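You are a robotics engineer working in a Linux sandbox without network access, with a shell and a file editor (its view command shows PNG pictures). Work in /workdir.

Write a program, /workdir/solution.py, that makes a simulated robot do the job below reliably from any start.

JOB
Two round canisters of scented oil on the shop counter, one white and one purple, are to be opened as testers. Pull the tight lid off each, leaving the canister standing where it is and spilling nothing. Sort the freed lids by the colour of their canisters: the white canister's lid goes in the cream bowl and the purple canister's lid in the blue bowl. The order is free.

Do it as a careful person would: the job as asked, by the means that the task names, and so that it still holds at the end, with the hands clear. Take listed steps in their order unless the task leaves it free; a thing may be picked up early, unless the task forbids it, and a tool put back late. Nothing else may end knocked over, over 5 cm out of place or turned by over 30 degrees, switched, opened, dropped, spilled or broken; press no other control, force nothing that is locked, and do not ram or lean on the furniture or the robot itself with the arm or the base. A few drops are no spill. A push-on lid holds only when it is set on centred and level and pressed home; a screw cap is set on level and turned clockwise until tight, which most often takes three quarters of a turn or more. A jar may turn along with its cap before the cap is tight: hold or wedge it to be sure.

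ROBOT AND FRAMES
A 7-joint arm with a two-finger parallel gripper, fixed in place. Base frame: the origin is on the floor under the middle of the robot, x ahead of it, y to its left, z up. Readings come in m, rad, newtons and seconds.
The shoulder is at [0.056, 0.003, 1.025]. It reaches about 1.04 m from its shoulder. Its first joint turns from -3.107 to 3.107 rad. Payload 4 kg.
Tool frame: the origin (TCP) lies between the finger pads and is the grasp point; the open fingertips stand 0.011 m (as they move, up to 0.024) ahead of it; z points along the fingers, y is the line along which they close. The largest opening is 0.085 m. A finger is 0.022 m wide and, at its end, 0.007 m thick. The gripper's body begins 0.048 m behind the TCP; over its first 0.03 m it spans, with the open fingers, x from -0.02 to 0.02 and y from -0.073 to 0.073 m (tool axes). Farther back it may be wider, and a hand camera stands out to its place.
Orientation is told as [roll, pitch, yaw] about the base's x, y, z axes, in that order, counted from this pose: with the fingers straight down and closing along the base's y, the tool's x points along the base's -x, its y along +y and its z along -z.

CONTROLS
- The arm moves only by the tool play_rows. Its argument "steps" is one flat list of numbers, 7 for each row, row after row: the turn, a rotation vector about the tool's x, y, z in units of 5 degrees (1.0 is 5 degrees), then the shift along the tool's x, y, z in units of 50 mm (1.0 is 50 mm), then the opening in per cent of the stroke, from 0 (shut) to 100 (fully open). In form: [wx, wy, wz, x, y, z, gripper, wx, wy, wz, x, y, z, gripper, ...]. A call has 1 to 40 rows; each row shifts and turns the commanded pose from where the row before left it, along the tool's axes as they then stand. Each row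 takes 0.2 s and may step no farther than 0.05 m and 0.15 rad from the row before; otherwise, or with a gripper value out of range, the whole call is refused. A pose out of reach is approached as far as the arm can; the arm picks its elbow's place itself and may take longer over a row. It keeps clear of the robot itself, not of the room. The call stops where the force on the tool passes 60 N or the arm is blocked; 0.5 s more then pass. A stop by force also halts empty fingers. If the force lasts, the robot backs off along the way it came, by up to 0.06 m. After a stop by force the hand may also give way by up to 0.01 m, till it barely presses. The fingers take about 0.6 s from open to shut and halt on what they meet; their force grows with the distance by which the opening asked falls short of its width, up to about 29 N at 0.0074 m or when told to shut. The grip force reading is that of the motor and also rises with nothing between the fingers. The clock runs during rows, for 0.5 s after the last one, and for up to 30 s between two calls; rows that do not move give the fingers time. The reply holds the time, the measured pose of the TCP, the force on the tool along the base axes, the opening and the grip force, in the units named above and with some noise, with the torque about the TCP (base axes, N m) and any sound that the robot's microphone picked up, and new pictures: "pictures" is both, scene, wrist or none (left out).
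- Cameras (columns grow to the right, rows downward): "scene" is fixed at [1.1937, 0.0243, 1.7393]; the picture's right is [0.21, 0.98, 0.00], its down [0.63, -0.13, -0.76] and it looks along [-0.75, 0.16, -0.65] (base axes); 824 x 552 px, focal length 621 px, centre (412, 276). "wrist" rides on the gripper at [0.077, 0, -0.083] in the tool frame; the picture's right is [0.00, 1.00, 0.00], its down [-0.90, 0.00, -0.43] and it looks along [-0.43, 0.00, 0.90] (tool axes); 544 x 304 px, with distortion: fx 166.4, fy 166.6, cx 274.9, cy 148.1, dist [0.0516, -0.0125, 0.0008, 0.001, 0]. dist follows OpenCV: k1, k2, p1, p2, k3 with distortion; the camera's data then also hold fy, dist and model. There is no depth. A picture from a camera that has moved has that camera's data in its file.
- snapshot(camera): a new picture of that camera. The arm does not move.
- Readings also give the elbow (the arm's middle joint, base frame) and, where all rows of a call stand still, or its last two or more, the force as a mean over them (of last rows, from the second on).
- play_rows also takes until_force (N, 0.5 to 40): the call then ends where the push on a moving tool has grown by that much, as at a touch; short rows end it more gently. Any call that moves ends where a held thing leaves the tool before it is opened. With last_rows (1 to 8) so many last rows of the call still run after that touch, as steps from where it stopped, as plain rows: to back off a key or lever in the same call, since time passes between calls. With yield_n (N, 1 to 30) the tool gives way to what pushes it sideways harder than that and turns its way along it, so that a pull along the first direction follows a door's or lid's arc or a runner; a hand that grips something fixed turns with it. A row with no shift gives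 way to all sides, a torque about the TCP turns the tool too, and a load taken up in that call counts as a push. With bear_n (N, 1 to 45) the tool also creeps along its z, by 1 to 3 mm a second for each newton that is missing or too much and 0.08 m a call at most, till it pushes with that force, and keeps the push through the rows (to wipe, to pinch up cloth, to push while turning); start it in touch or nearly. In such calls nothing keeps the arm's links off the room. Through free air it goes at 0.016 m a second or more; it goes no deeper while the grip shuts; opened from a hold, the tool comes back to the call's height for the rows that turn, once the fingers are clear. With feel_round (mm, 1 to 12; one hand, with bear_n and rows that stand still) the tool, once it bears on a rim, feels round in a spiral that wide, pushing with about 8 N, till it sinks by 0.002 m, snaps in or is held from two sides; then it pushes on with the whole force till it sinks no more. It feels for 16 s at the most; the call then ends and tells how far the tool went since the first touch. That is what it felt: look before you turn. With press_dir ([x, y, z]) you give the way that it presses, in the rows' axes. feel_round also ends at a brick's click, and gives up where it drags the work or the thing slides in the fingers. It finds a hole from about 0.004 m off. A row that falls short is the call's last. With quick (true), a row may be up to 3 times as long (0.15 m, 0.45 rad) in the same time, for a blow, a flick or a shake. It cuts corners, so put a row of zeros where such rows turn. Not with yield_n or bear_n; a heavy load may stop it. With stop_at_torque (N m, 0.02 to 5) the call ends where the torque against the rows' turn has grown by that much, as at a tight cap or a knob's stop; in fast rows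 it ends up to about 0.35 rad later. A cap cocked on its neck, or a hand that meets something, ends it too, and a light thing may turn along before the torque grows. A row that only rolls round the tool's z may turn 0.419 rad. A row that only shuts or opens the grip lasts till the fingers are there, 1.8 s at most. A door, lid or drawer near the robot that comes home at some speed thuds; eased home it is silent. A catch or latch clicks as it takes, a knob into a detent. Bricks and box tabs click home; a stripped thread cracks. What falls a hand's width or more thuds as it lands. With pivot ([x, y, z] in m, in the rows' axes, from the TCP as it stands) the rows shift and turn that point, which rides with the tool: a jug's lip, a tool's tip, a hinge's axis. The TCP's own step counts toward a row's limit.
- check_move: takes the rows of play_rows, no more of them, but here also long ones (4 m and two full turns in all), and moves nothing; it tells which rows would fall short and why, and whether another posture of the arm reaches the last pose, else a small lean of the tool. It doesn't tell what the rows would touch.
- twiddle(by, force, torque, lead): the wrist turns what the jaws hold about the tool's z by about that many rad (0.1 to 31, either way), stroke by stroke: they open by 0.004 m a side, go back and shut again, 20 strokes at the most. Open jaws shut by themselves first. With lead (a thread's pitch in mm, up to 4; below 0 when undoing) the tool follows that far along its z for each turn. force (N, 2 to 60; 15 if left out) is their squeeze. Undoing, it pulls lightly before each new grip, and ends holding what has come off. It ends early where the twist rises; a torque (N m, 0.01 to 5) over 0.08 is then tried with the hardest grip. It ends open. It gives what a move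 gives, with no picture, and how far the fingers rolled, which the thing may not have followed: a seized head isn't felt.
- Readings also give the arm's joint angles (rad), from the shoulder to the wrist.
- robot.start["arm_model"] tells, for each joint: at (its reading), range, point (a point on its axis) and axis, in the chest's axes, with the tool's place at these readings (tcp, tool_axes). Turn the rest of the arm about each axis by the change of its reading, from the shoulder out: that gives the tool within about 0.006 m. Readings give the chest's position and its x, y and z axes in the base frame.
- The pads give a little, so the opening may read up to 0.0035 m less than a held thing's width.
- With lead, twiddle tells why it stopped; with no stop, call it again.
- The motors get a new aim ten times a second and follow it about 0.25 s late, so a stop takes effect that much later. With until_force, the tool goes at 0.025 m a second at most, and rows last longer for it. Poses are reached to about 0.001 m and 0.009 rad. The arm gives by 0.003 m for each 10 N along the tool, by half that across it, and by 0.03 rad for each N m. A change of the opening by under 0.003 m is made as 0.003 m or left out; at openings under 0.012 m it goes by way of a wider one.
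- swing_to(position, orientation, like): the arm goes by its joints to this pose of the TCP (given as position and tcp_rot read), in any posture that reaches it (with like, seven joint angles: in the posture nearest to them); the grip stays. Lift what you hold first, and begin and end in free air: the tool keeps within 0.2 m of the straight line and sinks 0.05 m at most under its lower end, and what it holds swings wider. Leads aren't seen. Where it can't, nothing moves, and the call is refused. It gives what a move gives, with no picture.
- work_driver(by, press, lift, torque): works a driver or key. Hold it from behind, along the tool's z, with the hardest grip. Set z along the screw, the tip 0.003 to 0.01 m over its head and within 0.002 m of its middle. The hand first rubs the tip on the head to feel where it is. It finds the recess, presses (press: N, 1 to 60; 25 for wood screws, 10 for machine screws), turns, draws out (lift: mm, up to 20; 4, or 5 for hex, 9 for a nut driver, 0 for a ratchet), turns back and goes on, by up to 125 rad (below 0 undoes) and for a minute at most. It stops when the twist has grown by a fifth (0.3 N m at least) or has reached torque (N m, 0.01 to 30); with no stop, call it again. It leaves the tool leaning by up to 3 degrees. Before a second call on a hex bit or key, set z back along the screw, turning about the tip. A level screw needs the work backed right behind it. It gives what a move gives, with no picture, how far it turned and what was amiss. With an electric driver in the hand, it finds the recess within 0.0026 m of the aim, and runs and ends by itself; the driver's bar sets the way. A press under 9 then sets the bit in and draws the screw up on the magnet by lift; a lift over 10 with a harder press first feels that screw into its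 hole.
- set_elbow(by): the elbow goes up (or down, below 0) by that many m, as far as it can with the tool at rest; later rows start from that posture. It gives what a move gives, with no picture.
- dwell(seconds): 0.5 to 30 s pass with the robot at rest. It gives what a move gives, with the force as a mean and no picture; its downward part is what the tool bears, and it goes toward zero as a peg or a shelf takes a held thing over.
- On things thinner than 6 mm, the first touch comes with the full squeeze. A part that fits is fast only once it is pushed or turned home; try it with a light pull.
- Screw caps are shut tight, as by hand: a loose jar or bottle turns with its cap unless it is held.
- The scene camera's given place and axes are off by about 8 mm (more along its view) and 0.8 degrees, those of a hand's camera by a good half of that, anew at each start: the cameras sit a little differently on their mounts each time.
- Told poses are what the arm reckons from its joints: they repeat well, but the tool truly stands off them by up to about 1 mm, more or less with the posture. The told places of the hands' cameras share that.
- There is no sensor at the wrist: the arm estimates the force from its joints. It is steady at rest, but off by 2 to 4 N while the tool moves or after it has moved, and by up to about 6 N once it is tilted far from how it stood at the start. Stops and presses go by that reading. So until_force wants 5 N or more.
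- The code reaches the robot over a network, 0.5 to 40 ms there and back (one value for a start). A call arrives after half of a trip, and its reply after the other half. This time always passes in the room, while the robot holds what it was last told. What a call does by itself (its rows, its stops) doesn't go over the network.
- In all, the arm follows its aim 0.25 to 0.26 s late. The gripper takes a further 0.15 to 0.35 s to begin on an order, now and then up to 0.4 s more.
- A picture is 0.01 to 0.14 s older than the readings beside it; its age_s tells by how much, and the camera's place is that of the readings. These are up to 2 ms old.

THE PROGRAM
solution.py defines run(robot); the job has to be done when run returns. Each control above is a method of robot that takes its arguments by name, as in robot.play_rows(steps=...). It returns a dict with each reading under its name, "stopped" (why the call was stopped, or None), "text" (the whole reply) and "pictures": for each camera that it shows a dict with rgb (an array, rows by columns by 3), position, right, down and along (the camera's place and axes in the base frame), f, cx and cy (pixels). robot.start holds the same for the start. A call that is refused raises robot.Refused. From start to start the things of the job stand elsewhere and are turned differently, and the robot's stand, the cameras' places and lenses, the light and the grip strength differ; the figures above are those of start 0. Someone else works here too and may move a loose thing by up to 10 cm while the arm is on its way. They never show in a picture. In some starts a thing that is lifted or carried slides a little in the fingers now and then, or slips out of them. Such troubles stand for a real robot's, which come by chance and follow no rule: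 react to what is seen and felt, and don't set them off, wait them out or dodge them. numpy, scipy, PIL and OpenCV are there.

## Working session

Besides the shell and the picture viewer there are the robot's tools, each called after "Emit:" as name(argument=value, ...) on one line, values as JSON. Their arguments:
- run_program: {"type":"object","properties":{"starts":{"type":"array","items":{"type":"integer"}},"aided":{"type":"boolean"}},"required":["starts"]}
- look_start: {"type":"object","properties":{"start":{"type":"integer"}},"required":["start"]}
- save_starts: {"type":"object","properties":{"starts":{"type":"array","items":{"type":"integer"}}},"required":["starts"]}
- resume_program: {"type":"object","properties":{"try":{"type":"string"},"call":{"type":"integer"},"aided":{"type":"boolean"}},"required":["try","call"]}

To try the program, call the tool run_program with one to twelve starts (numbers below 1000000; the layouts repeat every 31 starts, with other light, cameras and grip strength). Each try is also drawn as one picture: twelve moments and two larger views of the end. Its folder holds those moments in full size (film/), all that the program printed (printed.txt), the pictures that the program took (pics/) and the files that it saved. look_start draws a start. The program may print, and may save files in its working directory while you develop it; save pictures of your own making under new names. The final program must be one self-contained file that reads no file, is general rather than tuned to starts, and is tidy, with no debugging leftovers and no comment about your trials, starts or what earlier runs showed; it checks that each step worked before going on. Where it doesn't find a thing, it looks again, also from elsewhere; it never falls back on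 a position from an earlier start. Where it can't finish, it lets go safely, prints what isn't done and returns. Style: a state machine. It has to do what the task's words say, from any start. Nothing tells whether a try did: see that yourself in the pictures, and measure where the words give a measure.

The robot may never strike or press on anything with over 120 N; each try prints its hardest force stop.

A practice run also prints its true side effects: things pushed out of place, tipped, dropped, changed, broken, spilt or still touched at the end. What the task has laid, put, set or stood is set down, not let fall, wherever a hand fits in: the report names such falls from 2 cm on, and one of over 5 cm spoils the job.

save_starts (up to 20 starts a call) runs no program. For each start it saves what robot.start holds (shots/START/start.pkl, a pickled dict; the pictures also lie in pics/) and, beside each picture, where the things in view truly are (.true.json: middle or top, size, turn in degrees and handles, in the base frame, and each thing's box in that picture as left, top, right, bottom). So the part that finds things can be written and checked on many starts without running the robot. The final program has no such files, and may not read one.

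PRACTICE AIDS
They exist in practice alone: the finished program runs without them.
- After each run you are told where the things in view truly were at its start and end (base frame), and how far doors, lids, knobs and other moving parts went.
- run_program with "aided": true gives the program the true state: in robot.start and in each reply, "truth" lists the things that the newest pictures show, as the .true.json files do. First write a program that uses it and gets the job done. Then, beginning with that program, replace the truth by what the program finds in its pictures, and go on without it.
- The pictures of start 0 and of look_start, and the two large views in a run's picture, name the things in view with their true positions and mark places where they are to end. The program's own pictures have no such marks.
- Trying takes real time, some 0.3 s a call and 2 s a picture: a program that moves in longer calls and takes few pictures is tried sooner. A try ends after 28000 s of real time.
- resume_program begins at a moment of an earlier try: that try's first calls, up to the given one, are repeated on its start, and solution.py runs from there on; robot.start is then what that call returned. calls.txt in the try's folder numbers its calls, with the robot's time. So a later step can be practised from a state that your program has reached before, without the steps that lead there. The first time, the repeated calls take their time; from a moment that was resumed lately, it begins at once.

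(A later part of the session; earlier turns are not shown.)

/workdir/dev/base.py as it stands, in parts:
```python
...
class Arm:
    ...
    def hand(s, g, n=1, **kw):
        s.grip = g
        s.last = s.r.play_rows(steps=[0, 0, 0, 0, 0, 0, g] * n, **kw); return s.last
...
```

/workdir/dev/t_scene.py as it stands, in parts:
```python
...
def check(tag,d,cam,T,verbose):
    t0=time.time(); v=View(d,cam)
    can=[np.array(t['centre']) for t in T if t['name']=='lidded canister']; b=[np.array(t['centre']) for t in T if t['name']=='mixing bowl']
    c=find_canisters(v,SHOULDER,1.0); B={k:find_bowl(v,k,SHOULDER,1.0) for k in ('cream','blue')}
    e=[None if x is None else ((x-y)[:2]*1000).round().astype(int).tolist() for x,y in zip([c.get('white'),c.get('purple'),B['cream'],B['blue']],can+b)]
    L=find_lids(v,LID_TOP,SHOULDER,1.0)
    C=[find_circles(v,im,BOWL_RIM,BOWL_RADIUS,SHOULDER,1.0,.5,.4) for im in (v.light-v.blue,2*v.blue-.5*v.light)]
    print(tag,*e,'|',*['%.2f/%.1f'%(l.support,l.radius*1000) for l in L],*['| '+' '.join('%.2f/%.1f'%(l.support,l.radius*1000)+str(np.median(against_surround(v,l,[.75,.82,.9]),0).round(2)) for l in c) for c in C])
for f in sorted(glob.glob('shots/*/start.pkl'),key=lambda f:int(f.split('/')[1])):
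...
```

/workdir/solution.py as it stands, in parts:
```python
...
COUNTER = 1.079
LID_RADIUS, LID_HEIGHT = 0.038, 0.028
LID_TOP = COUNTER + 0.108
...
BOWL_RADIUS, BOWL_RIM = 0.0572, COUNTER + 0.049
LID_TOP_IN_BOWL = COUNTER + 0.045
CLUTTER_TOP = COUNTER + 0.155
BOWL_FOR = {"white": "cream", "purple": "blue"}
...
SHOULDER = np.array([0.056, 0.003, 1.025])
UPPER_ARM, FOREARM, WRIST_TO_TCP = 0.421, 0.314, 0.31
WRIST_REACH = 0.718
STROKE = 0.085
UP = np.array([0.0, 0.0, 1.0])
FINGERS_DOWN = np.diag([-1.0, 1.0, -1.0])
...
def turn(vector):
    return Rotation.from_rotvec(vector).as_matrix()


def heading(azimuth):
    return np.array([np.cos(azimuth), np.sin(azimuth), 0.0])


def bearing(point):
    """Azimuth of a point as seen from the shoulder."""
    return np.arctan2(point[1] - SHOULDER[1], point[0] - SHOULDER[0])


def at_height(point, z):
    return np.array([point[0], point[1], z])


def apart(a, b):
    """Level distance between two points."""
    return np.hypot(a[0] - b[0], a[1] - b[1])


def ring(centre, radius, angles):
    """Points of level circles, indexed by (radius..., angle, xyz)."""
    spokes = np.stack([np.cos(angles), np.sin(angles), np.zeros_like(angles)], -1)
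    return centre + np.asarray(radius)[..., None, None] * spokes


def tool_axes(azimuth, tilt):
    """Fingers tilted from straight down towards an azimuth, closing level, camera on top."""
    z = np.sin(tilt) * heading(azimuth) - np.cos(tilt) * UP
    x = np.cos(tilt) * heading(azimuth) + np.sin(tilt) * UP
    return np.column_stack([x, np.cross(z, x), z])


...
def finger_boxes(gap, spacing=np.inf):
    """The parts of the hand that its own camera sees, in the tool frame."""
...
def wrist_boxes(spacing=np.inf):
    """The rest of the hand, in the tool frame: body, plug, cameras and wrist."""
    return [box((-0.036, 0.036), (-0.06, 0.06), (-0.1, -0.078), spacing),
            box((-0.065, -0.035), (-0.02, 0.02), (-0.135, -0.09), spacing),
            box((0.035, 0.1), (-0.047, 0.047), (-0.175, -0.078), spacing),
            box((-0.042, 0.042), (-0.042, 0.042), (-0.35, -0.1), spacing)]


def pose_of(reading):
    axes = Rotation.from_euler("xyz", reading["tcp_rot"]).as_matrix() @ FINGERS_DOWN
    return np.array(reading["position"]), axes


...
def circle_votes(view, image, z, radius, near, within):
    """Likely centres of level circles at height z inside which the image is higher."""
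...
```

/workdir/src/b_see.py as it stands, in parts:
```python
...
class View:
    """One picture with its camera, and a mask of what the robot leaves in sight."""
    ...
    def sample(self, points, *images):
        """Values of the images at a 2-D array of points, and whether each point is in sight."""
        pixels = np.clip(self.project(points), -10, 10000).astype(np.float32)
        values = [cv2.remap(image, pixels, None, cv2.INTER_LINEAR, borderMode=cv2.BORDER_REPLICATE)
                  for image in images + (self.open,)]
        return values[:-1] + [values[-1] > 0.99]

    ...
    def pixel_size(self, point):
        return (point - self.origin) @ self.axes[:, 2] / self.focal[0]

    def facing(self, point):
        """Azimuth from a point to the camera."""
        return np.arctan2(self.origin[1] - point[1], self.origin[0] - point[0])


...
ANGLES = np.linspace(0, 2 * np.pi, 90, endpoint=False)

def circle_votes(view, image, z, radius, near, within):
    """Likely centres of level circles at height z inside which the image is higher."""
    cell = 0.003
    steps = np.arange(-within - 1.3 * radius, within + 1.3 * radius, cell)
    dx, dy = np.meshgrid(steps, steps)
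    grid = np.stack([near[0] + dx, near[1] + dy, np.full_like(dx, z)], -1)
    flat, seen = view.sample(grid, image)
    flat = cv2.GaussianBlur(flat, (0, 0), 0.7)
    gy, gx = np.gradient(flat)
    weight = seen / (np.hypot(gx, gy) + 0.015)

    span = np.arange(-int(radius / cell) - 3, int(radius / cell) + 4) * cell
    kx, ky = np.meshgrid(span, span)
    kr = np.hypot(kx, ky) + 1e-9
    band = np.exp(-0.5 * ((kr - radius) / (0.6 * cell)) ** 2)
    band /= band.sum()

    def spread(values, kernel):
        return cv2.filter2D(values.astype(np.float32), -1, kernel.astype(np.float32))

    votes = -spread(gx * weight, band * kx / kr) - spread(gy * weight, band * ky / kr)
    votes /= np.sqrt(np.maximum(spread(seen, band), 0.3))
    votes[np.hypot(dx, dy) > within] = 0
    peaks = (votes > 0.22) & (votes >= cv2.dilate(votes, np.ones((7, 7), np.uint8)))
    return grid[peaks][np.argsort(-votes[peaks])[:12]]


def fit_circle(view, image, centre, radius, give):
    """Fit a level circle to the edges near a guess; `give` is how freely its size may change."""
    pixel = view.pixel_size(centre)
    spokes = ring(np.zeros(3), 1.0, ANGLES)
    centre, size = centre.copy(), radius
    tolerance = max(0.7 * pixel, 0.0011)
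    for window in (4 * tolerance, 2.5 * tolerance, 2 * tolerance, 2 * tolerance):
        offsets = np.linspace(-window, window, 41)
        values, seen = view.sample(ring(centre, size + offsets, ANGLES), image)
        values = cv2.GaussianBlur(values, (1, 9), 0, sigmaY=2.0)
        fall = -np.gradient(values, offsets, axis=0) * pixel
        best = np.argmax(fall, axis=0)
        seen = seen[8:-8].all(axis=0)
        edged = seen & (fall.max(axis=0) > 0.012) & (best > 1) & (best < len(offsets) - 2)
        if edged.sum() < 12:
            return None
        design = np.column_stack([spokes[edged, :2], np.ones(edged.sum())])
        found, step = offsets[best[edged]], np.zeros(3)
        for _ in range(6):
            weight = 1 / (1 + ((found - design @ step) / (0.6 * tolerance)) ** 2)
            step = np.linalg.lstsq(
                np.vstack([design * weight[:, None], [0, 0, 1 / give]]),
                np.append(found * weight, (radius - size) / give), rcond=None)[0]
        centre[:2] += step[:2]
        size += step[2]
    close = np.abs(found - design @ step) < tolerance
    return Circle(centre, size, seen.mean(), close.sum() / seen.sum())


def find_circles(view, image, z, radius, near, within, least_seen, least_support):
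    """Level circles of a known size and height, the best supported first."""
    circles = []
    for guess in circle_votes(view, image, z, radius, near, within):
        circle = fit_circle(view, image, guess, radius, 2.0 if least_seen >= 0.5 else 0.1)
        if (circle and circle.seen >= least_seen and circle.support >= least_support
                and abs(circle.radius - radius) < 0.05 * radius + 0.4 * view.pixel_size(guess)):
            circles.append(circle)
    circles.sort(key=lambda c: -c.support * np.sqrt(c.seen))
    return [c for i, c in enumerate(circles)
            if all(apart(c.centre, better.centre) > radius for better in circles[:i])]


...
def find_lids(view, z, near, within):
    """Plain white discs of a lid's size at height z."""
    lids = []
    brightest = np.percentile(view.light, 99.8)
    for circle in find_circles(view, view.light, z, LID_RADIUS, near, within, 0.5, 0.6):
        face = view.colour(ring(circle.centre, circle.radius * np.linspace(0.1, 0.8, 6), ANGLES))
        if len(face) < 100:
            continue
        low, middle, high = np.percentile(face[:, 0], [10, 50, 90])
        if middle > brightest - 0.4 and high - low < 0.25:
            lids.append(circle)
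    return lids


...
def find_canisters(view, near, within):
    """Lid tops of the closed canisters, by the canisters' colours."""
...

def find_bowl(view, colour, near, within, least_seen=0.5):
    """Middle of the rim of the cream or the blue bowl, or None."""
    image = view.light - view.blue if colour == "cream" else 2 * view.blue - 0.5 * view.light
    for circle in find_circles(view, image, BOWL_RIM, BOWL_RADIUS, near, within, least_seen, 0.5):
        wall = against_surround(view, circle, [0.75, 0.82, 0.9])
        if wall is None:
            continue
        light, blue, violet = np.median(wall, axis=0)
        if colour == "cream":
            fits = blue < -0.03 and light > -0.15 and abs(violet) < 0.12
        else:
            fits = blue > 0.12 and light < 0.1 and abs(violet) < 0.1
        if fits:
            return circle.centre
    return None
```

View /workdir/pics/z.png

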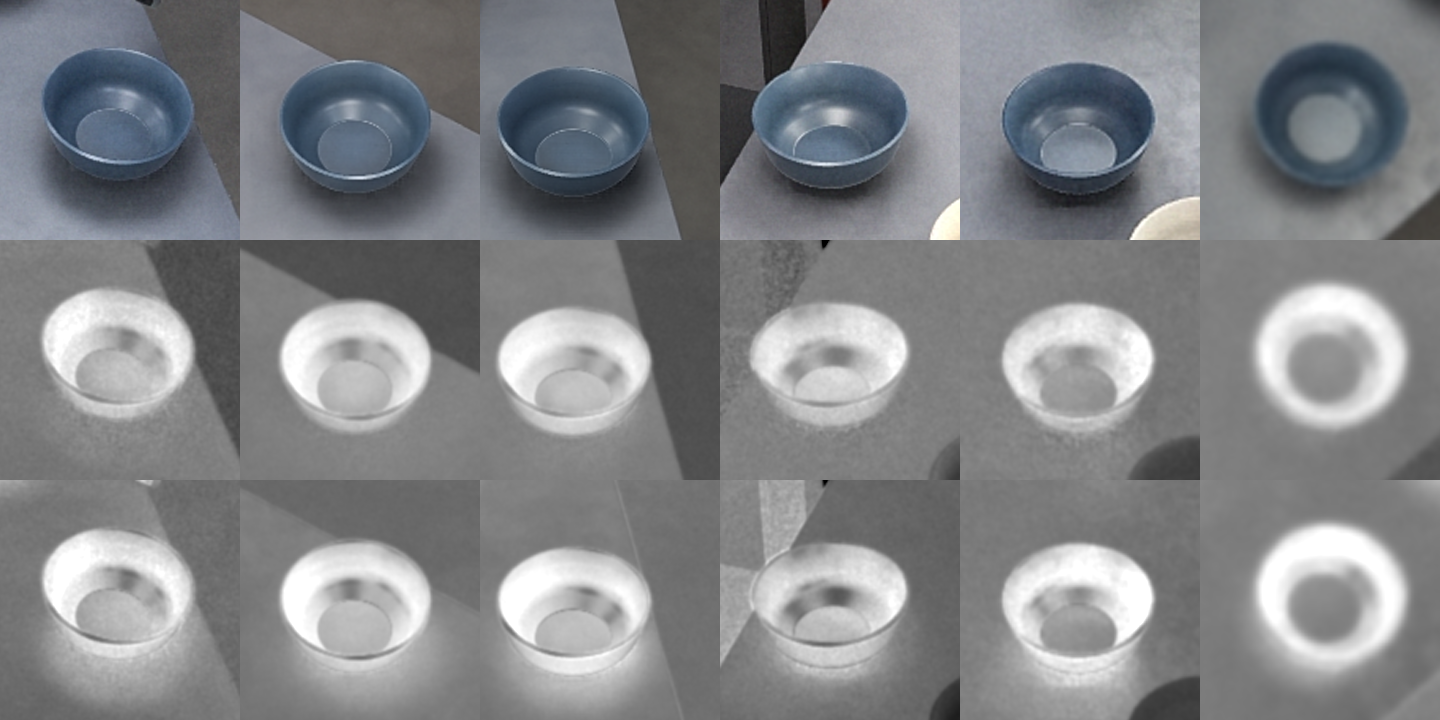

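```bash
cd /workdir; python3 - <<'E'
s=open('src/b_see.py').read()
s=s.replace('''def fit_circle(view, image, centre, radius, give):
    """Fit a level circle to the edges near a guess; `give` is how freely its size may change."""
    pixel = view.pixel_size(centre)
    spokes = ring(np.zeros(3), 1.0, ANGLES)
''','''def fit_circle(view, image, centre, radius, bowl):
    """Fit a level circle to the edges near a guess, or return None.

    Of a bowl's rim, the arc below which its outer wall shows is left out, and the size is held.
    """
    pixel = view.pixel_size(centre)
    spokes = ring(np.zeros(3), 1.0, ANGLES)
    sight = view.origin - centre
    outline = spokes @ sight < 0.35 * sight[2] if bowl else True
    give = 0.3 if bowl else 2.0
''')
s=s.replace("seen = seen[8:-8].all(axis=0)\n","seen = seen[12:-8].all(axis=0) & outline\n")
s=s.replace('''def find_circles(view, image, z, radius, near, within, least_seen, least_support):''','''def find_circles(view, image, z, radius, near, within, least_seen, least_support, bowl=False):''')
s=s.replace("fit_circle(view, image, guess, radius, 2.0 if least_seen >= 0.5 else 0.1)","fit_circle(view, image, guess, radius, bowl)")
s=s.replace("near, within, 0.5, 0.6):","near, within, 0.5, 0.72):")
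s=s.replace("least_seen=0.5):","least_seen=0.4):")
s=s.replace('''else 2 * view.blue - 0.5 * view.light
    for circle in find_circles(view, image, BOWL_RIM, BOWL_RADIUS, near, within, least_seen, 0.5):''','''else 2 * view.blue
    for circle in find_circles(view, image, BOWL_RIM, BOWL_RADIUS, near, within, least_seen, 0.72, True):''')
s+='''
def find_clutter(views, things):
    """Places at which every camera sees something tall and vividly coloured, the job's things aside."""
    dx, dy = np.meshgrid(np.arange(-1.0, 1.0, 0.0125), np.arange(-1.0, 1.0, 0.0125))
    grid = SHOULDER + np.stack([dx, dy, np.zeros_like(dx)], -1)
    possible = np.ones(dx.shape, bool)
    witnesses = np.zeros(dx.shape)
    for view in views:
        vivid = cv2.dilate((view.blue < -0.5).astype(np.float32), np.ones((3, 3), np.uint8))
        for height in (0.02, 0.05, 0.08):
            grid[..., 2] = COUNTER + height
            value, seen = view.sample(grid, vivid)
            possible &= ~seen | (value > 0.5)
            witnesses += seen
    places = grid[possible & (witnesses >= 3 * len(views) - 2)]
    return [place for place in places if all(apart(place, thing) > 0.05 for thing in things)]


def canister_rose(before, after, centre):
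    """Whether the foot of a canister moved between two pictures of the scene camera."""
    angles = before.facing(centre) + np.linspace(-0.8, 0.8, 15)
    foot = np.stack([ring(at_height(centre, COUNTER + height), LID_RADIUS, angles)
                     for height in np.linspace(-0.012, 0.024, 19)])
    old, seen_before = before.sample(foot, before.light)
    new, seen_after = after.sample(foot, after.light)
    seen = seen_before & seen_after
    if seen.mean() < 0.4:
        return False
    change = (new - old)[seen]
    return np.percentile(np.abs(change - np.median(change)), 85) > 0.15

'''
open('src/b_see.py','w').write(s)
E
cat > src/c_move.py <<'E'

# ---------------------------------------------------------------- moving

@dataclass
class Pose:
    position: np.ndarray
    azimuth: float
    tilt: float

    @property
    def axes(self):
        return tool_axes(self.azimuth, self.tilt)

    def reachable(self):
        """Whether the arm gets there with its elbow up and its wrist joint in range."""
        axes = self.axes
        wrist = self.position - WRIST_TO_TCP * axes[:, 2]
        span = np.linalg.norm(wrist - SHOULDER)
        if not 0.3 < span < WRIST_REACH:
            return False
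        rise = (np.arcsin((wrist[2] - SHOULDER[2]) / span)
                - np.arccos((span ** 2 + FOREARM ** 2 - UPPER_ARM ** 2) / (2 * span * FOREARM)))
        forearm = np.cos(rise) * heading(bearing(wrist)) + np.sin(rise) * UP
        return forearm @ axes[:, 2] > np.cos(1.9)

    def moved(self, back=0.0, z=None):
        """The pose drawn back and set to a height, tilted further if the reach needs it."""
        position = self.position - back * heading(self.azimuth)
        pose = Pose(position if z is None else at_height(position, z), self.azimuth, self.tilt)
        while not pose.reachable() and pose.tilt < np.radians(75):
            pose.tilt += np.radians(1)
        return pose


HAND_POINTS = np.vstack(finger_boxes(STROKE, 0.015) + wrist_boxes(0.025))


def clearance(position, axes, obstacles, held=None):
    """Least distance of the hand from upright cylinders, given as rows of (x, y, radius, top)."""
    points = position + (HAND_POINTS if held is None else np.vstack([HAND_POINTS, held])) @ axes.T
    points = points[points[:, 2] < obstacles[:, 3].max() + 0.05]
    if not len(points):
        return 0.05
    beside = np.linalg.norm(points[:, None, :2] - obstacles[:, :2], axis=-1) - obstacles[:, 2]
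    above = points[:, None, 2] - obstacles[:, 3]
    outside = np.hypot(np.maximum(beside, 0), np.maximum(above, 0))
    return np.where(outside > 0, outside, np.maximum(beside, above)).min()


def choose_pose(position, obstacles, tilt, held=None):
    """The reachable pose at a point that keeps the hand clearest, with a tilt near the one wished."""
    best, least = None, np.inf
    for swivel in np.radians(np.arange(-90, 91, 10)):
        upright = Pose(position, bearing(position) + swivel, tilt)
        pose = Pose(position, upright.azimuth, upright.moved(z=position[2] + 0.015).tilt)
        if not pose.reachable() or pose.tilt > np.radians(65):
            continue
        room = clearance(pose.position, pose.axes, obstacles, held)
        cost = -100 * min(room, 0.025) - 200 * min(room, 0.008) + 0.6 * abs(swivel) + 2 * (pose.tilt - tilt)
        if cost < least:
            best, least = pose, cost
    return best


def between(start, end, step, twist):
    """Evenly spaced (position, axes) pairs after `start`, up to `end`."""
    shift = end[0] - start[0]
    spin = Rotation.from_matrix(start[1].T @ end[1]).as_rotvec()
    count = int(max(1, np.ceil(np.linalg.norm(shift) / step), np.ceil(np.linalg.norm(spin) / twist)))
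    return [(start[0] + shift * k / count, start[1] @ turn(spin * k / count)) for k in range(1, count + 1)]


class Arm:
    """The robot's controls, in base-frame poses.  Rows count from the pose last commanded."""

    def __init__(self, robot):
        self.robot = robot
        self.reading = robot.start
        self.position, self.axes = pose_of(robot.start)
        self.opening = 100.0
        self.popped = False

    @property
    def gap(self):
        return self.reading["finger_gap"]

    @property
    def pose(self):
        x, _, z = self.axes.T
        forward = x + z
        return Pose(self.position, np.arctan2(forward[1], forward[0]), np.arccos(min(-z[2], 1.0)))

    def _note(self, reply):
        """Take in a reply; return whether the call ran to its end."""
        self.reading = reply
        self.popped |= "pop" in str(reply.get("heard", ""))
        position, axes = pose_of(reply)
        complete = not (reply["stopped"] or "out of reach" in reply["text"]
                        or np.linalg.norm(position - self.position) > 0.015)
        if not complete:
            self.position, self.axes = position, axes
        return complete

    def move(self, *goals, step=0.03, twist=0.12, **options):
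        """Go through Poses or (position, axes) pairs in straight lines; return whether it got there."""
        path = [(self.position, self.axes)]
        for goal in goals:
            path += between(path[-1], (goal.position, goal.axes) if isinstance(goal, Pose) else goal, step, twist)
        for first in range(0, len(path) - 1, 40):
            part = path[first:first + 41]
            rows = [[*Rotation.from_matrix(axes.T @ next_axes).as_rotvec() / np.radians(5),
                     *axes.T @ (next_position - position) / 0.05, self.opening]
                    for (position, axes), (next_position, next_axes) in zip(part, part[1:])]
            self.position, self.axes = part[-1]
            if not self._note(self.robot.play_rows(steps=np.ravel(rows).tolist(), **options)):
                return False
        return True

    def rise(self, by, **options):
        return self.move((self.position + by * UP, self.axes), **options)

    def stand(self, rows=1, **options):
        self._note(self.robot.play_rows(steps=[0, 0, 0, 0, 0, 0, self.opening] * rows, **options))
        return self.reading

    def set_gap(self, gap):
        self.opening = 100 * gap / STROKE
        self.stand(2)

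    def picture(self, cameras):
        """New pictures, taken at rest.  In free air the commanded place is also set right."""
        reading = self.stand(pictures=cameras)
        position = np.array(reading["position"])
        if np.linalg.norm(position - self.position) > 0.0015:
            self.position = position
        return reading

    def swing(self, pose):
        """Go to a pose by the joints, ending with the elbow up and the wrist unwound."""
        orientation = Rotation.from_matrix(pose.axes @ FINGERS_DOWN).as_euler("xyz")
        try:
            reply = self.robot.swing_to(position=pose.position.tolist(), orientation=orientation.tolist(),
                                        like=[float(pose.azimuth), -0.15, 0.0, 1.2, 0.0, 1.35, 0.0])
        except self.robot.Refused:
            return False
        self.position, self.axes = pose.position, pose.axes
        return self._note(reply)

    def unwind(self):
        """Roll the tool about its own axis until the last joint is at mid-range."""
        angle = self.reading["joint angles"][6]
        return self.move(*[(self.position, self.axes @ turn([0, 0, angle * share])) for share in (0.5, 1.0)])

E
cat > src/d_job.py <<'E'

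# ---------------------------------------------------------------- the job

GRIP_BELOW_TOP = 0.005
HOVER_HEIGHT = LID_TOP + 0.085
CARRY_HEIGHT = LID_TOP + 0.042
SURVEY_HEIGHT = COUNTER + 0.31
RELEASE_HEIGHT = BOWL_RIM + 0.002
RELEASE_GAP = 2 * LID_RADIUS + 0.0036   # any wider and the fingers' backs can wedge in the bowl
LEAST_TILT = np.radians(22)
ROCKING = [(0.03, 0.001), (0.045, 0.002), (0.06, 0.003), (0.06, 0.005), (0.08, 0.007)]   # rad, m of press


class Job:
    """The state machine: each state is a method that returns the next state."""

    def __init__(self, robot):
        self.arm = Arm(robot)
        self.offset = {"wrist": np.zeros(3), "scene": np.zeros(3)}
        self.calibrated = False
        self.places = {}            # canisters and bowls, by colour
        self.clutter = []
        self.todo = list(BOWL_FOR)
        self.freed = set()
        self.failed = {}
        self.tries = {}
        self.colour = None          # the canister being dealt with
        self.lid = None             # middle of its lid's top
        self.grasp = None
        self.release = None
        self.held = None            # outline of the lid in the hand, in the tool frame

    def run(self):
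        state = self.unfold
        while state is not None:
            state = state()

    # -- helpers

    def view(self, reading, camera):
        return View(reading, camera, self.offset[camera], self.held)

    def look(self, camera="wrist"):
        return self.view(self.arm.picture(camera), camera)

    def worn_out(self, step, limit):
        """Count a try at a step; tell whether there have been too many."""
        key = (self.colour, step)
        self.tries[key] = self.tries.get(key, 0) + 1
        return self.tries[key] > limit

    def holding(self):
        return abs(self.arm.gap - 2 * LID_RADIUS) < 0.005

    def obstacles(self, but=None):
        rows = [[*place[:2], 0.01, CLUTTER_TOP] for place in self.clutter]
        rows.append([*self.arm.position[:2], 2.0, COUNTER - 0.015])
        for name, place in self.places.items():
            if name != but:
                rows.append([*place[:2], LID_RADIUS, LID_TOP] if name in BOWL_FOR
                            else [*place[:2], BOWL_RADIUS, BOWL_RIM])
        return np.array(rows)

    def travel(self, goal, height, step=0.03):
        """Go up, across and down to a pose, as low as is clear from the given height on."""
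        obstacles = self.obstacles()
        for extra in (0.0, 0.03, 0.06, 0.09):
            ends = [pose.moved(z=max(pose.position[2], height + extra)) for pose in (self.arm.pose, goal)]
            across = between(*[(pose.position, pose.axes) for pose in ends], 0.025, 0.15)
            if min(clearance(*point, obstacles, self.held) for point in across) > 0.012:
                break
        return self.arm.move(*ends, goal, step=step)

    def things_in(self, view):
        found = find_canisters(view, SHOULDER, 1.0)
        for colour in BOWL_FOR.values():
            found[colour] = find_bowl(view, colour, SHOULDER, 1.0)
        return {name: place for name, place in found.items() if place is not None}

    def observe(self):
        """Look with both cameras, update the places and return the names of the things seen."""
        reading = self.arm.picture("both")
        far, near = (self.things_in(self.view(reading, camera)) for camera in ("scene", "wrist"))
        shifts = [near[name] - far[name] for name in near if name in far and apart(near[name], far[name]) < 0.05]
        shift = np.median(shifts, axis=0) if shifts else np.zeros(3)
        self.offset["scene"] = self.offset["scene"] + shift
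        seen = {name: place + shift for name, place in far.items()} | near
        self.places.update(seen)
        return set(seen)

    def survey_pose(self, point, swivel=0.0):
        """A high pose from which the hand's camera overlooks a point and its surroundings."""
        distance = np.clip(apart(point, SHOULDER) - 0.24, 0.36, 0.55)
        azimuth = bearing(point) + swivel
        position = at_height(SHOULDER + distance * heading(azimuth), SURVEY_HEIGHT)
        return Pose(position, azimuth, np.radians(40)).moved()

    def middle(self):
        return np.mean(list(self.places.values()) or [self.arm.position], axis=0)

    def search(self, wanted, point):
        """Look from one place after another until all the wanted things have been seen."""
        wanted = set(wanted)
        for swivel in (0.0, 0.45, -0.45, -1.0, 1.0):
            self.travel(self.survey_pose(point, swivel), SURVEY_HEIGHT)
            wanted -= self.observe()
            if not wanted:
                return True
        return False

    def sight_lid(self, within):
        """The top of the lid that is being dealt with, as the hand's camera finds it now."""
        lids = find_lids(self.look(), self.lid[2], self.lid, within)
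        return min(lids, key=lambda lid: apart(lid.centre, self.lid), default=None)

    def give_up(self, reason):
        self.failed[self.colour] = reason
        self.todo.remove(self.colour)
        return self.choose

    # -- states

    def unfold(self):
        """Lift the hand out of the clutter and turn it so that its camera is on top."""
        arm = self.arm
        self.places = self.things_in(self.view(arm.reading, "scene"))
        start, axes, azimuth = arm.position, arm.axes, bearing(arm.position)
        across = np.cross(heading(azimuth), UP)
        outwards = max(0.42 - apart(start, SHOULDER), 0.0) * heading(azimuth)
        arm.move((at_height(start, max(start[2], SURVEY_HEIGHT - 0.14)), axes),
                 (at_height(start, SURVEY_HEIGHT - 0.06), turn(0.38 * across) @ axes),
                 (at_height(start + outwards, SURVEY_HEIGHT), turn(0.6 * across) @ axes))
        if arm.position[2] > SURVEY_HEIGHT - 0.04:
            for point in (self.middle(), arm.position):
                if arm.swing(self.survey_pose(point)) or (arm.unwind() and arm.swing(self.survey_pose(point))):
                    return self.survey
        self.failed = dict.fromkeys(self.todo, "the hand could not be raised and turned")
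        return self.report

    def survey(self):
        """Find the canisters, the bowls and the clutter."""
        everything = {*BOWL_FOR, *BOWL_FOR.values()}
        self.search(everything - set(self.places), self.middle())
        if apart(self.survey_pose(self.middle()).position, self.arm.position) > 0.08:
            self.search([], self.middle())
        views = [self.view(self.arm.reading, camera) for camera in ("scene", "wrist")]
        self.clutter = find_clutter(views, self.places.values())
        return self.choose

    def choose(self):
        """Take the nearer of the canisters that are left."""
        if not self.todo:
            return self.park
        self.colour = min(self.todo, key=lambda c: apart(self.places[c], SHOULDER) if c in self.places else 9)
        if self.colour not in self.places or BOWL_FOR[self.colour] not in self.places:
            return self.give_up("the canister or its bowl was not found")
        self.lid = at_height(self.places[self.colour], LID_TOP)
        return self.hover

    def hover(self):
        """Plan the grasp, go above the lid and find it again from there."""
        if self.worn_out("hover", 12):
            return self.give_up("the hand could not be set round the lid")
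        bowl = self.places[BOWL_FOR[self.colour]]
        tilt = Pose(bowl, bearing(bowl), LEAST_TILT).moved(z=RELEASE_HEIGHT + 0.015).tilt
        on_canister = self.lid[2] == LID_TOP
        self.grasp = choose_pose(self.lid - GRIP_BELOW_TOP * UP,
                                 self.obstacles(but=self.colour if on_canister else None), tilt)
        if self.grasp is None:
            return self.give_up("the lid is out of reach")
        if not self.travel(self.grasp.moved(back=0.06, z=HOVER_HEIGHT), HOVER_HEIGHT):
            return self.relocate
        lid = self.sight_lid(0.03)
        if lid is None:
            return self.relocate
        shift, self.lid = apart(lid.centre, self.lid), lid.centre
        if on_canister:
            self.places[self.colour] = lid.centre
        if shift > 0.015:
            return self.hover
        return self.reach if self.calibrated else self.calibrate

    def relocate(self):
        """The lid is not where it was: look the counter over again."""
        if self.colour in self.freed:
            return self.find_lost_lid
        if not self.search([self.colour], self.lid):
            return self.give_up("the canister was not found again")
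        self.lid = at_height(self.places[self.colour], LID_TOP)
        return self.hover

    def calibrate(self):
        """Find how the camera sits on the hand: only its offset turns when the hand rolls over the lid."""
        arm = self.arm
        position, axes = arm.position, arm.axes
        design, measured = [], []
        for roll in (0.8, -0.8, 0.0):
            arm.move((position, axes @ turn([0, 0, roll])))
            view = self.look()
            lids = find_lids(view, LID_TOP, self.lid, 0.03)
            if not lids:
                return self.relocate
            measured.append(view.origin + (lids[0].centre - view.origin) * LID_RADIUS / lids[0].radius)
            design.append(np.hstack([np.eye(3)[:, :2], -pose_of(arm.reading)[1]]))
        design, measured = np.vstack(design), np.ravel(np.array(measured) - LID_TOP * UP)
        solution = np.linalg.lstsq(design, measured, rcond=None)[0]
        if np.abs(design @ solution - measured).max() > 0.004:
            return self.hover
        self.offset["wrist"] = solution[2:]
        self.calibrated = True
        return self.hover

    def reach(self):
        """Come down round the lid, measuring it once more from close by."""
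        arm = self.arm
        self.grasp.position = self.lid - GRIP_BELOW_TOP * UP
        arm.move(self.grasp.moved(back=0.012, z=self.lid[2] + 0.032), step=0.02)
        lid = self.sight_lid(0.015)
        if lid is None or apart(lid.centre, self.lid) > 0.008:
            return self.hover
        self.lid = lid.centre
        self.grasp.position = self.lid - GRIP_BELOW_TOP * UP
        arm.move(self.grasp.moved(z=self.lid[2] + 0.02), step=0.015)
        arm.move(self.grasp, step=0.005, until_force=8)
        if arm.position[2] > self.grasp.position[2] + 0.004:
            return self.hover
        lid = self.sight_lid(0.015)
        if lid is None or apart(lid.centre, self.grasp.position) > 0.004:
            return self.hover
        return self.grip

    def grip(self):
        arm = self.arm
        arm.set_gap(0.0)
        if not self.holding():
            arm.set_gap(STROKE)
            return self.hover
        outline = np.vstack([ring(self.lid - depth * UP, LID_RADIUS + 0.002, ANGLES[::3])
                             for depth in (0, LID_HEIGHT)])
        self.held = (outline - arm.position) @ arm.axes
        return self.lift if self.colour in self.freed else self.pry

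    def pry(self):
        """Rock the lid from side to side, pressing the canister on the counter, until it pops."""
        arm = self.arm
        position, axes = arm.position, arm.axes
        axis = heading(self.grasp.azimuth)
        arm.popped = False
        for (angle, press), side in itertools.product(ROCKING, (1, -1)):
            if not arm.move((position - press * UP, turn(side * angle * axis) @ axes), twist=0.03) or arm.popped:
                break
        arm.move((position + (0.002 if arm.popped else 0.0) * UP, axes), twist=0.03)
        if arm.popped:
            self.freed.add(self.colour)
            return self.lift
        return self.let_go

    def let_go(self):
        """The lid has stayed on: release it and begin again."""
        self.arm.set_gap(STROKE)
        self.held = None
        self.freed.discard(self.colour)
        return self.give_up("the lid would not come off") if self.worn_out("pry", 2) else self.hover

    def lift(self):
        """Draw the lid up, making sure at first that the canister stays behind."""
        arm = self.arm
        if self.lid[2] == LID_TOP:
            before = self.look("scene")
            arm.rise(0.009, step=0.005)
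            if self.holding() and canister_rose(before, self.look("scene"), self.lid):
                arm.move(self.grasp, step=0.004)
                return self.let_go
        if self.holding():
            arm.move(self.grasp.moved(z=self.lid[2] + 0.016), self.grasp.moved(z=CARRY_HEIGHT), step=0.012)
        return self.carry if self.holding() else self.find_lost_lid

    def carry(self):
        """Bring the lid over its bowl and find the rim there, beyond the lid."""
        arm, name = self.arm, BOWL_FOR[self.colour]
        if self.worn_out("carry", 8):
            return self.put_back
        self.release = choose_pose(at_height(self.places[name], RELEASE_HEIGHT), self.obstacles(but=name),
                                   self.grasp.tilt)
        if self.release is None:
            return self.put_back
        arrived = self.travel(self.release.moved(back=0.025, z=BOWL_RIM + 0.04), CARRY_HEIGHT, step=0.025)
        if not self.holding():
            return self.find_lost_lid
        rim = find_bowl(self.look(), name, self.places[name], 0.13, least_seen=0.25) if arrived else None
        if rim is None:
            return self.find_moved_bowl
        shift, self.places[name] = apart(rim, self.places[name]), rim
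        return self.set_down if shift < 0.012 else self.carry

    def find_moved_bowl(self):
        """The bowl is not where it was: look for it from over the counter, the lid still in hand."""
        name = BOWL_FOR[self.colour]
        others = [place for other, place in self.places.items() if other != name]
        for spot in [self.arm.position, (self.places[name] + self.middle()) / 2] + others:
            self.travel(Pose(spot, bearing(spot), 0.1).moved(z=CARRY_HEIGHT + 0.02), CARRY_HEIGHT)
            if not self.holding():
                return self.find_lost_lid
            if name in self.observe():
                return self.carry
        return self.put_back

    def set_down(self):
        """Lower the lid into the bowl, open the fingers just enough and draw them out."""
        arm = self.arm
        self.release.position = at_height(self.places[BOWL_FOR[self.colour]], RELEASE_HEIGHT)
        arm.move(self.release.moved(z=BOWL_RIM + 0.03), step=0.015)
        if self.holding() and not arm.move(self.release, step=0.005, until_force=7) and self.holding():
            if arm.position[2] > RELEASE_HEIGHT + 0.012:
                return self.carry
            arm.rise(0.002)
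        if not self.holding():
            return self.find_lost_lid
        arm.set_gap(RELEASE_GAP)
        self.held = None
        arm.rise(0.025, step=0.007)
        arm.set_gap(STROKE)
        return self.check

    def check(self):
        """See that the lid lies in its bowl."""
        name = BOWL_FOR[self.colour]
        self.travel(self.release.moved(back=0.04, z=CARRY_HEIGHT), CARRY_HEIGHT)
        view = self.look()
        rim = find_bowl(view, name, self.places[name], 0.12)
        if rim is not None and find_lids(view, LID_TOP_IN_BOWL, rim, 0.025):
            self.places[name] = rim
            self.todo.remove(self.colour)
            return self.choose
        return self.find_lost_lid

    def find_lost_lid(self):
        self.held = None
        self.arm.set_gap(STROKE)
        self.arm.move(self.arm.pose.moved(z=HOVER_HEIGHT))
        self.look("both" if False else "wrist")
        self.search([], self.arm.position)
        return self.give_up("the lid was lost")

    def put_back(self):
        """The lid cannot be brought to its bowl: lay it back on its canister."""
        self.travel(self.grasp.moved(z=self.grasp.position[2] + 0.025), CARRY_HEIGHT)
        self.arm.move(self.grasp, step=0.005, until_force=7)
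        self.arm.set_gap(STROKE)
        self.held = None
        return self.give_up("the lid could not be brought into its bowl")

    def park(self):
        self.travel(self.survey_pose(self.middle()), HOVER_HEIGHT)
        self.observe()
        return self.report

    def report(self):
        for colour, reason in self.failed.items():
            print(f"Not done: the {colour} canister's lid is not in the {BOWL_FOR[colour]} bowl ({reason}).")
        if not self.failed:
            print("Both canisters are open and each lid lies in its bowl.")
        return None


def run(robot):
    Job(robot).run()
E
cat > dev/hook.py <<'E'


# ---- development logging (not part of the final program)
import pickle as _pk, time as _tm
class _Spy:
    def __init__(s, r): s.r = r; s.start = r.start; s.Refused = r.Refused; s.log = [dict(r.start, state='start', n=0)]; s.state = ''; s.n = 0; s.notes = []
    def __getattr__(s, k):
        def f(**kw):
            o = getattr(s.r, k)(**kw); s.n += 1
            s.log.append(dict(o, state=s.state, n=s.n, off={a: b.copy() for a, b in s.job.offset.items()}, held=s.job.held))
            if o['stopped']: s.notes.append('STOP#%d(%s)' % (s.n, o['stopped'][:70]))
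            if 'heard' in o: s.notes.append('%s#%d' % (o['heard'], s.n))
            if 'out of reach' in o['text']: s.notes.append('REACH#%d' % s.n)
            return o
        return f
def run(robot):
    spy = _Spy(robot); job = Job(spy); spy.job = job
    state = job.unfold; lines = []
    try:
        while state is not None:
            spy.state = state.__name__; n0 = spy.n; spy.notes = []
            state = state()
            lines.append('%s:%d' % (spy.state, n0 + 1) + ('[' + ' '.join(spy.notes) + ']' if spy.notes else ''))
            spy.log[-1].setdefault('after', []).append(dict(state=spy.state, places=dict(job.places), lid=job.lid, colour=job.colour, clutter=job.clutter, off=dict(job.offset),
                 grasp=job.grasp and (job.grasp.position, job.grasp.azimuth, job.grasp.tilt), release=job.release and (job.release.position, job.release.azimuth, job.release.tilt)))
    finally:
        open('trace.txt', 'w').write(' '.join(lines) + '\n')
        _pk.dump(spy.log, open('log.pkl', 'wb'))
E
cat > dev/build.sh <<'E'
cd /workdir; cat src/*.py > solution.py; [ "$1" = dev ] && cat dev/hook.py >> solution.py; python3 -c "import solution"
E
sed -i 's/^    C=\[find.*/    C=[find_circles(v,im,BOWL_RIM,BOWL_RADIUS,SHOULDER,1.0,.4,.6,True) for im in (v.light-v.blue,2*v.blue)]/; s/+str(np.median(against_surround(v,l,\[.75,.82,.9\]),0).round(2))//' dev/t_scene.py
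sh dev/build.sh dev; python3 dev/t_scene.py | cut -c1-170
```

```text
0 [-1, -9] [2, -9] [-2, -10] [2, -11] | 1.00/38.1 1.00/38.1 | 0.81/57.4 | 0.75/57.2
1 [22, 27] [19, 29] None None | 1.00/39.2 0.98/39.3 | 0.64/57.4 | 
2 [-1, -17] [0, -16] [-8, -16] [-5, -16] | 0.99/37.9 0.93/38.1 | 0.78/57.5 | 0.89/57.1
3 [-1, 5] [-2, 4] [0, 6] [3, 3] | 1.00/38.0 0.99/38.2 | 0.94/57.7 | 0.72/57.0
4 [-10, 11] [-5, 8] None [-6, 10] | 1.00/39.2 1.00/38.8 | 0.69/57.3 | 0.90/57.2
5 [3, -3] [1, -4] [6, -3] None | 1.00/37.8 1.00/37.9 | 0.94/57.4 | 
6 [10, 17] [11, 13] [9, 24] [10, 19] | 1.00/37.9 0.98/37.8 | 0.90/57.2 | 0.76/57.1
7 [7, -5] [5, -2] None [5, -7] | 1.00/38.2 1.00/38.5 | 0.71/57.4 | 0.82/57.2
8 [16, 1] [14, 1] [16, -2] [14, 0] | 0.99/37.9 0.98/38.0 | 1.00/57.7 | 0.84/57.1
9 [15, 3] [13, 5] None [13, 1] | 1.00/38.5 0.99/38.4 | 0.66/57.4 | 0.80/57.2
10 [9, 0] [13, 0] [9, 1] [12, 2] | 0.98/38.3 0.98/38.2 | 1.00/57.9 | 0.78/57.0
11 [-1, -1] [-4, -3] None None | 0.98/39.0 0.97/39.2 | 0.64/57.4 | 
12 [0, -3] [0, -6] [1, -4] [1, -8] | 1.00/38.0 0.97/38.0 | 1.00/57.8 | 0.79/57.0
13 [-8, 7] [-8, 7] [-9, 7] None | 1.00/38.0 0.96/38.4 | 0.91/57.4 | 0.62/57.2
14 [-2, -7] [0, -10] [-3, -7] [-2, -6] | 0.99/38.0 0.98/38.0 | 1.00/57.4 | 0.74/57.0
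15 [18, -24] [16, -20] [16, -33] None | 1.00/37.2 0.99/37.1 | 0.98/57.0 | 0.70/56.9
16 [-10, -1] [-10, 1] None None | 0.99/38.4 0.99/38.4 | 0.60/57.4 | 0.71/57.1
17 [-6, -16] [-4, -19] [-3, -14] [-1, -20] | 0.99/37.8 0.98/37.8 | 1.00/57.7 | 0.79/57.1
18 [3, -4] [5, -6] [1, -5] [6, -5] | 1.00/38.0 0.98/37.8 | 0.90/57.5 | 0.83/57.1
19 [15, 13] [13, 16] [14, 10] [10, 13] | 0.97/38.8 0.86/39.4 | 0.74/57.4 | 0.81/57.2
21 [3, 8] [5, 9] [1, 10] None | 0.99/37.9 0.97/38.0 | 0.98/57.5 | 0.61/57.2
22 [2, 5] [3, 3] [2, 6] None | 1.00/38.0 0.98/37.8 | 1.00/57.7 | 0.67/57.1
23 [-9, 4] [-9, 3] [-8, 6] [-7, 4] | 1.00/38.2 0.92/38.4 | 1.00/57.4 | 0.82/57.0 0.64/57.1
24 [-2, -8] [-1, -13] [-1, -6] [2, -9] | 1.00/37.6 0.96/37.6 | 0.98/57.3 | 0.82/57.0
25 [14, 3] [15, 5] [13, 4] [15, 5] | 0.99/38.2 0.94/38.3 | 0.95/57.6 | 0.75/57.0
26 [8, 3] [11, 2] [11, 7] [16, 9] | 1.00/37.8 0.96/37.6 | 0.96/57.3 | 0.79/57.0
28 [1, -4] [-3, -5] [-1, -8] None | 0.97/38.2 0.86/38.3 | 0.89/57.5 | 
29 [0, 8] [1, 8] [2, 10] None | 1.00/37.7 0.99/37.8 | 1.00/57.7 | 0.68/57.1
30 [-2, 1] [1, 0] [-6, 8] None | 1.00/37.2 1.00/37.2 | 0.98/57.0 | 0.61/57.1
```

```bash
cd /workdir; cat > dev/t_prof.py <<'E'
import sys,json,pickle; sys.path.insert(0,'.')
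from solution import *
cols=[]
for s in (5,28,1,11,30):
    d=pickle.load(open(f'shots/{s}/start.pkl','rb')); T=json.load(open(f'shots/{s}/pics/000_scene.true.json'))['things']
    v=View(d,'scene'); b=at_height([t['centre'] for t in T if t['name']=='mixing bowl'][1],BOWL_RIM)
    g=circle_votes(v,2*v.blue,BOWL_RIM,BOWL_RADIUS,b,0.05)[0]
    P=ring(g,BOWL_RADIUS+np.linspace(-.012,.012,120),v.facing(g)+np.linspace(0,2*np.pi,300))
    a,l,_=v.sample(P,v.blue,v.light); f=lambda x,k:np.clip(128+k*(x-np.median(x)),0,255).astype(np.uint8)
    cols.append(np.vstack([f(a,400),f(l,200)]))
cv2.imwrite('pics/z.png',np.hstack(cols))
E
python3 dev/t_prof.py
```

```text
(no output)
```

View /workdir/pics/z.png

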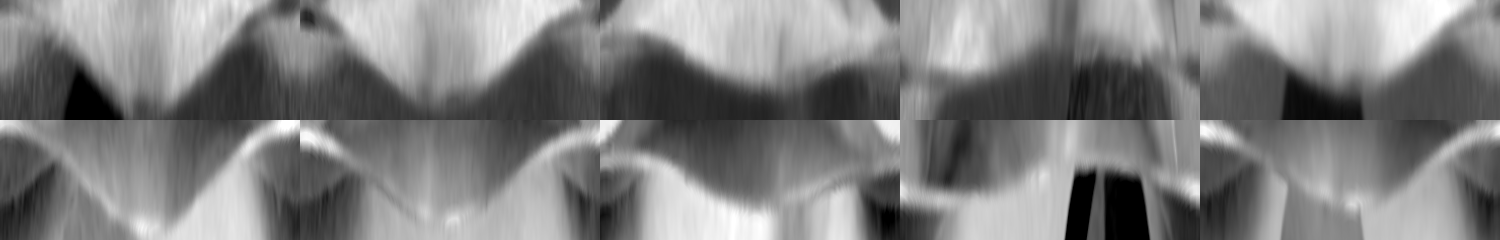

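```bash
cd /workdir; python3 - <<'E'
s=open('src/b_see.py').read()
s=s.replace('''def circle_votes(view, image, z, radius, near, within):''','''def is_outline(view, point, outwards):
    """Whether a bowl's rim stands against the background here; elsewhere its outer wall shows below it."""
    sight = view.origin - point
    return np.sum(outwards[..., :2] * sight[..., :2], axis=-1) < 0.35 * sight[..., 2]


def circle_votes(view, image, z, radius, near, within, bowl):''')
s=s.replace('''    weight = seen / (np.hypot(gx, gy) + 0.015)
''','''    slope = np.hypot(gx, gy) + 1e-6
    weight = seen / (slope + 0.015)
    if bowl:
        weight *= is_outline(view, grid, -np.stack([gx, gy], -1) / slope[..., None])
''')
s=s.replace('''    """Fit a level circle to the edges near a guess, or return None.

    Of a bowl's rim, the arc below which its outer wall shows is left out, and the size is held.
    """''','''    """Fit a level circle to the edges near a guess, or return None."""''')
s=s.replace('''    sight = view.origin - centre
    outline = spokes @ sight < 0.35 * sight[2] if bowl else True
    give = 0.3 if bowl else 2.0
''','''    outline = is_outline(view, centre + radius * spokes, spokes) if bowl else True
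    give = 1.0 if bowl else 2.0
''')
s=s.replace("tolerance = max(0.7 * pixel, 0.0011)","tolerance = max(0.7 * pixel, 0.0016 if bowl else 0.0011)")
s=s.replace("(4 * tolerance, 2.5 * tolerance, 2 * tolerance, 2 * tolerance)","tolerance * np.array([4.5, 3.0, 2.0, 2.0])")
s=s.replace("circle_votes(view, image, z, radius, near, within):\n        circle","circle_votes(view, image, z, radius, near, within, bowl):\n        circle")
open('src/b_see.py','w').write(s)
E
sh dev/build.sh dev; python3 dev/t_scene.py | cut -c1-170
```

```text
0 [-1, -9] [2, -10] [-1, -10] None | 1.00/38.1 0.99/38.1 | 1.00/58.4 | 0.65/56.9
1 [22, 27] [19, 29] [18, 20] [19, 26] | 1.00/39.3 0.98/39.2 | 1.00/59.0 | 0.78/56.1
2 [-1, -17] [0, -16] [-6, -16] [-6, -16] | 0.99/37.8 0.90/38.1 | 1.00/58.6 | 0.90/57.1
3 [-1, 5] [-2, 4] [1, 6] [2, 3] | 1.00/38.1 0.99/38.2 | 1.00/58.0 | 0.93/56.3
4 [-10, 11] [-5, 8] [-11, 15] [-6, 14] | 1.00/39.2 1.00/38.8 | 1.00/59.1 | 0.79/57.3
5 [3, -3] [1, -4] [5, -3] [5, -7] | 1.00/37.8 1.00/37.9 | 0.98/58.0 | 0.83/56.8
6 [10, 17] [11, 13] [9, 24] [10, 19] | 1.00/37.9 0.99/37.8 | 1.00/57.5 | 0.78/56.8
7 [7, -5] [5, -2] [8, -9] [5, -8] | 1.00/38.2 1.00/38.5 | 1.00/58.7 | 0.83/57.1
8 [16, 1] [14, 1] [16, -1] [14, 0] | 0.99/37.8 0.98/38.0 | 1.00/57.9 | 0.87/57.1
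9 [15, 3] [13, 5] [16, 0] [13, 1] | 1.00/38.5 0.99/38.4 | 1.00/58.9 | 0.78/57.3
10 [9, 0] [13, 0] [9, 1] [12, 2] | 0.98/38.3 0.98/38.2 | 1.00/58.3 | 0.93/56.2
11 [-1, -1] [-4, -3] [2, -3] [4, -8] | 1.00/39.3 0.98/39.0 | 1.00/59.1 | 0.79/58.4
12 [0, -4] [0, -6] [1, -4] [0, -7] | 0.99/37.9 0.97/38.0 | 1.00/58.2 | 0.98/56.2
13 [-8, 7] [-8, 7] [-8, 7] [-8, 8] | 1.00/38.0 0.96/38.4 | 1.00/58.1 | 0.82/56.4
14 [-2, -7] [0, -10] [-3, -7] [-3, -5] | 1.00/38.1 0.97/38.0 | 1.00/57.7 | 0.89/56.5
15 [18, -24] [16, -20] [16, -33] [14, -25] | 1.00/37.1 1.00/37.2 | 1.00/56.7 | 0.73/56.8
16 [-10, -1] [-10, 1] [-12, -3] None | 1.00/38.4 0.99/38.4 | 1.00/58.8 | 0.70/56.7
17 [-6, -16] [-4, -19] [-3, -14] [-2, -19] | 0.99/37.8 0.99/37.8 | 1.00/58.0 | 0.95/56.6
18 [3, -4] [5, -6] [1, -4] [6, -5] | 1.00/38.0 0.99/37.8 | 1.00/58.2 | 0.91/57.0
19 [15, 13] [13, 16] [12, 11] [10, 13] | 0.99/38.8 0.89/39.3 | 1.00/58.7 | 0.98/57.3
21 [3, 8] [5, 9] [1, 10] [3, 10] | 0.99/37.9 0.98/38.0 | 1.00/57.8 | 0.82/56.6
22 [1, 5] [3, 3] [3, 6] [2, 4] | 0.99/38.1 0.98/37.8 | 1.00/57.9 | 0.87/56.1
23 [-9, 4] [-9, 3] [-8, 6] [-8, 4] | 0.99/38.1 0.92/38.5 | 1.00/57.7 0.60/56.0 | 0.91/56.3 0.62/56.2
24 [-2, -8] [-1, -13] [-1, -6] [1, -8] | 1.00/37.6 0.96/37.6 | 1.00/57.4 | 0.93/56.0
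25 [14, 3] [15, 5] [12, 3] [14, 5] | 0.99/38.2 0.96/38.3 | 1.00/58.0 | 0.93/56.6
26 [8, 3] [11, 2] [11, 7] [14, 6] | 1.00/37.8 0.96/37.6 | 1.00/57.5 | 0.86/56.6
28 [1, -4] [-3, -5] [0, -8] [-5, -8] | 0.97/38.2 0.86/38.3 | 1.00/58.4 | 0.76/57.1
29 [0, 8] [1, 8] [2, 10] [1, 9] | 1.00/37.8 0.99/37.9 | 1.00/57.9 | 0.85/56.1
30 [-2, 1] [1, 0] [-6, 8] [-1, 7] | 1.00/37.2 1.00/37.1 | 1.00/56.8 | 0.87/55.7
```

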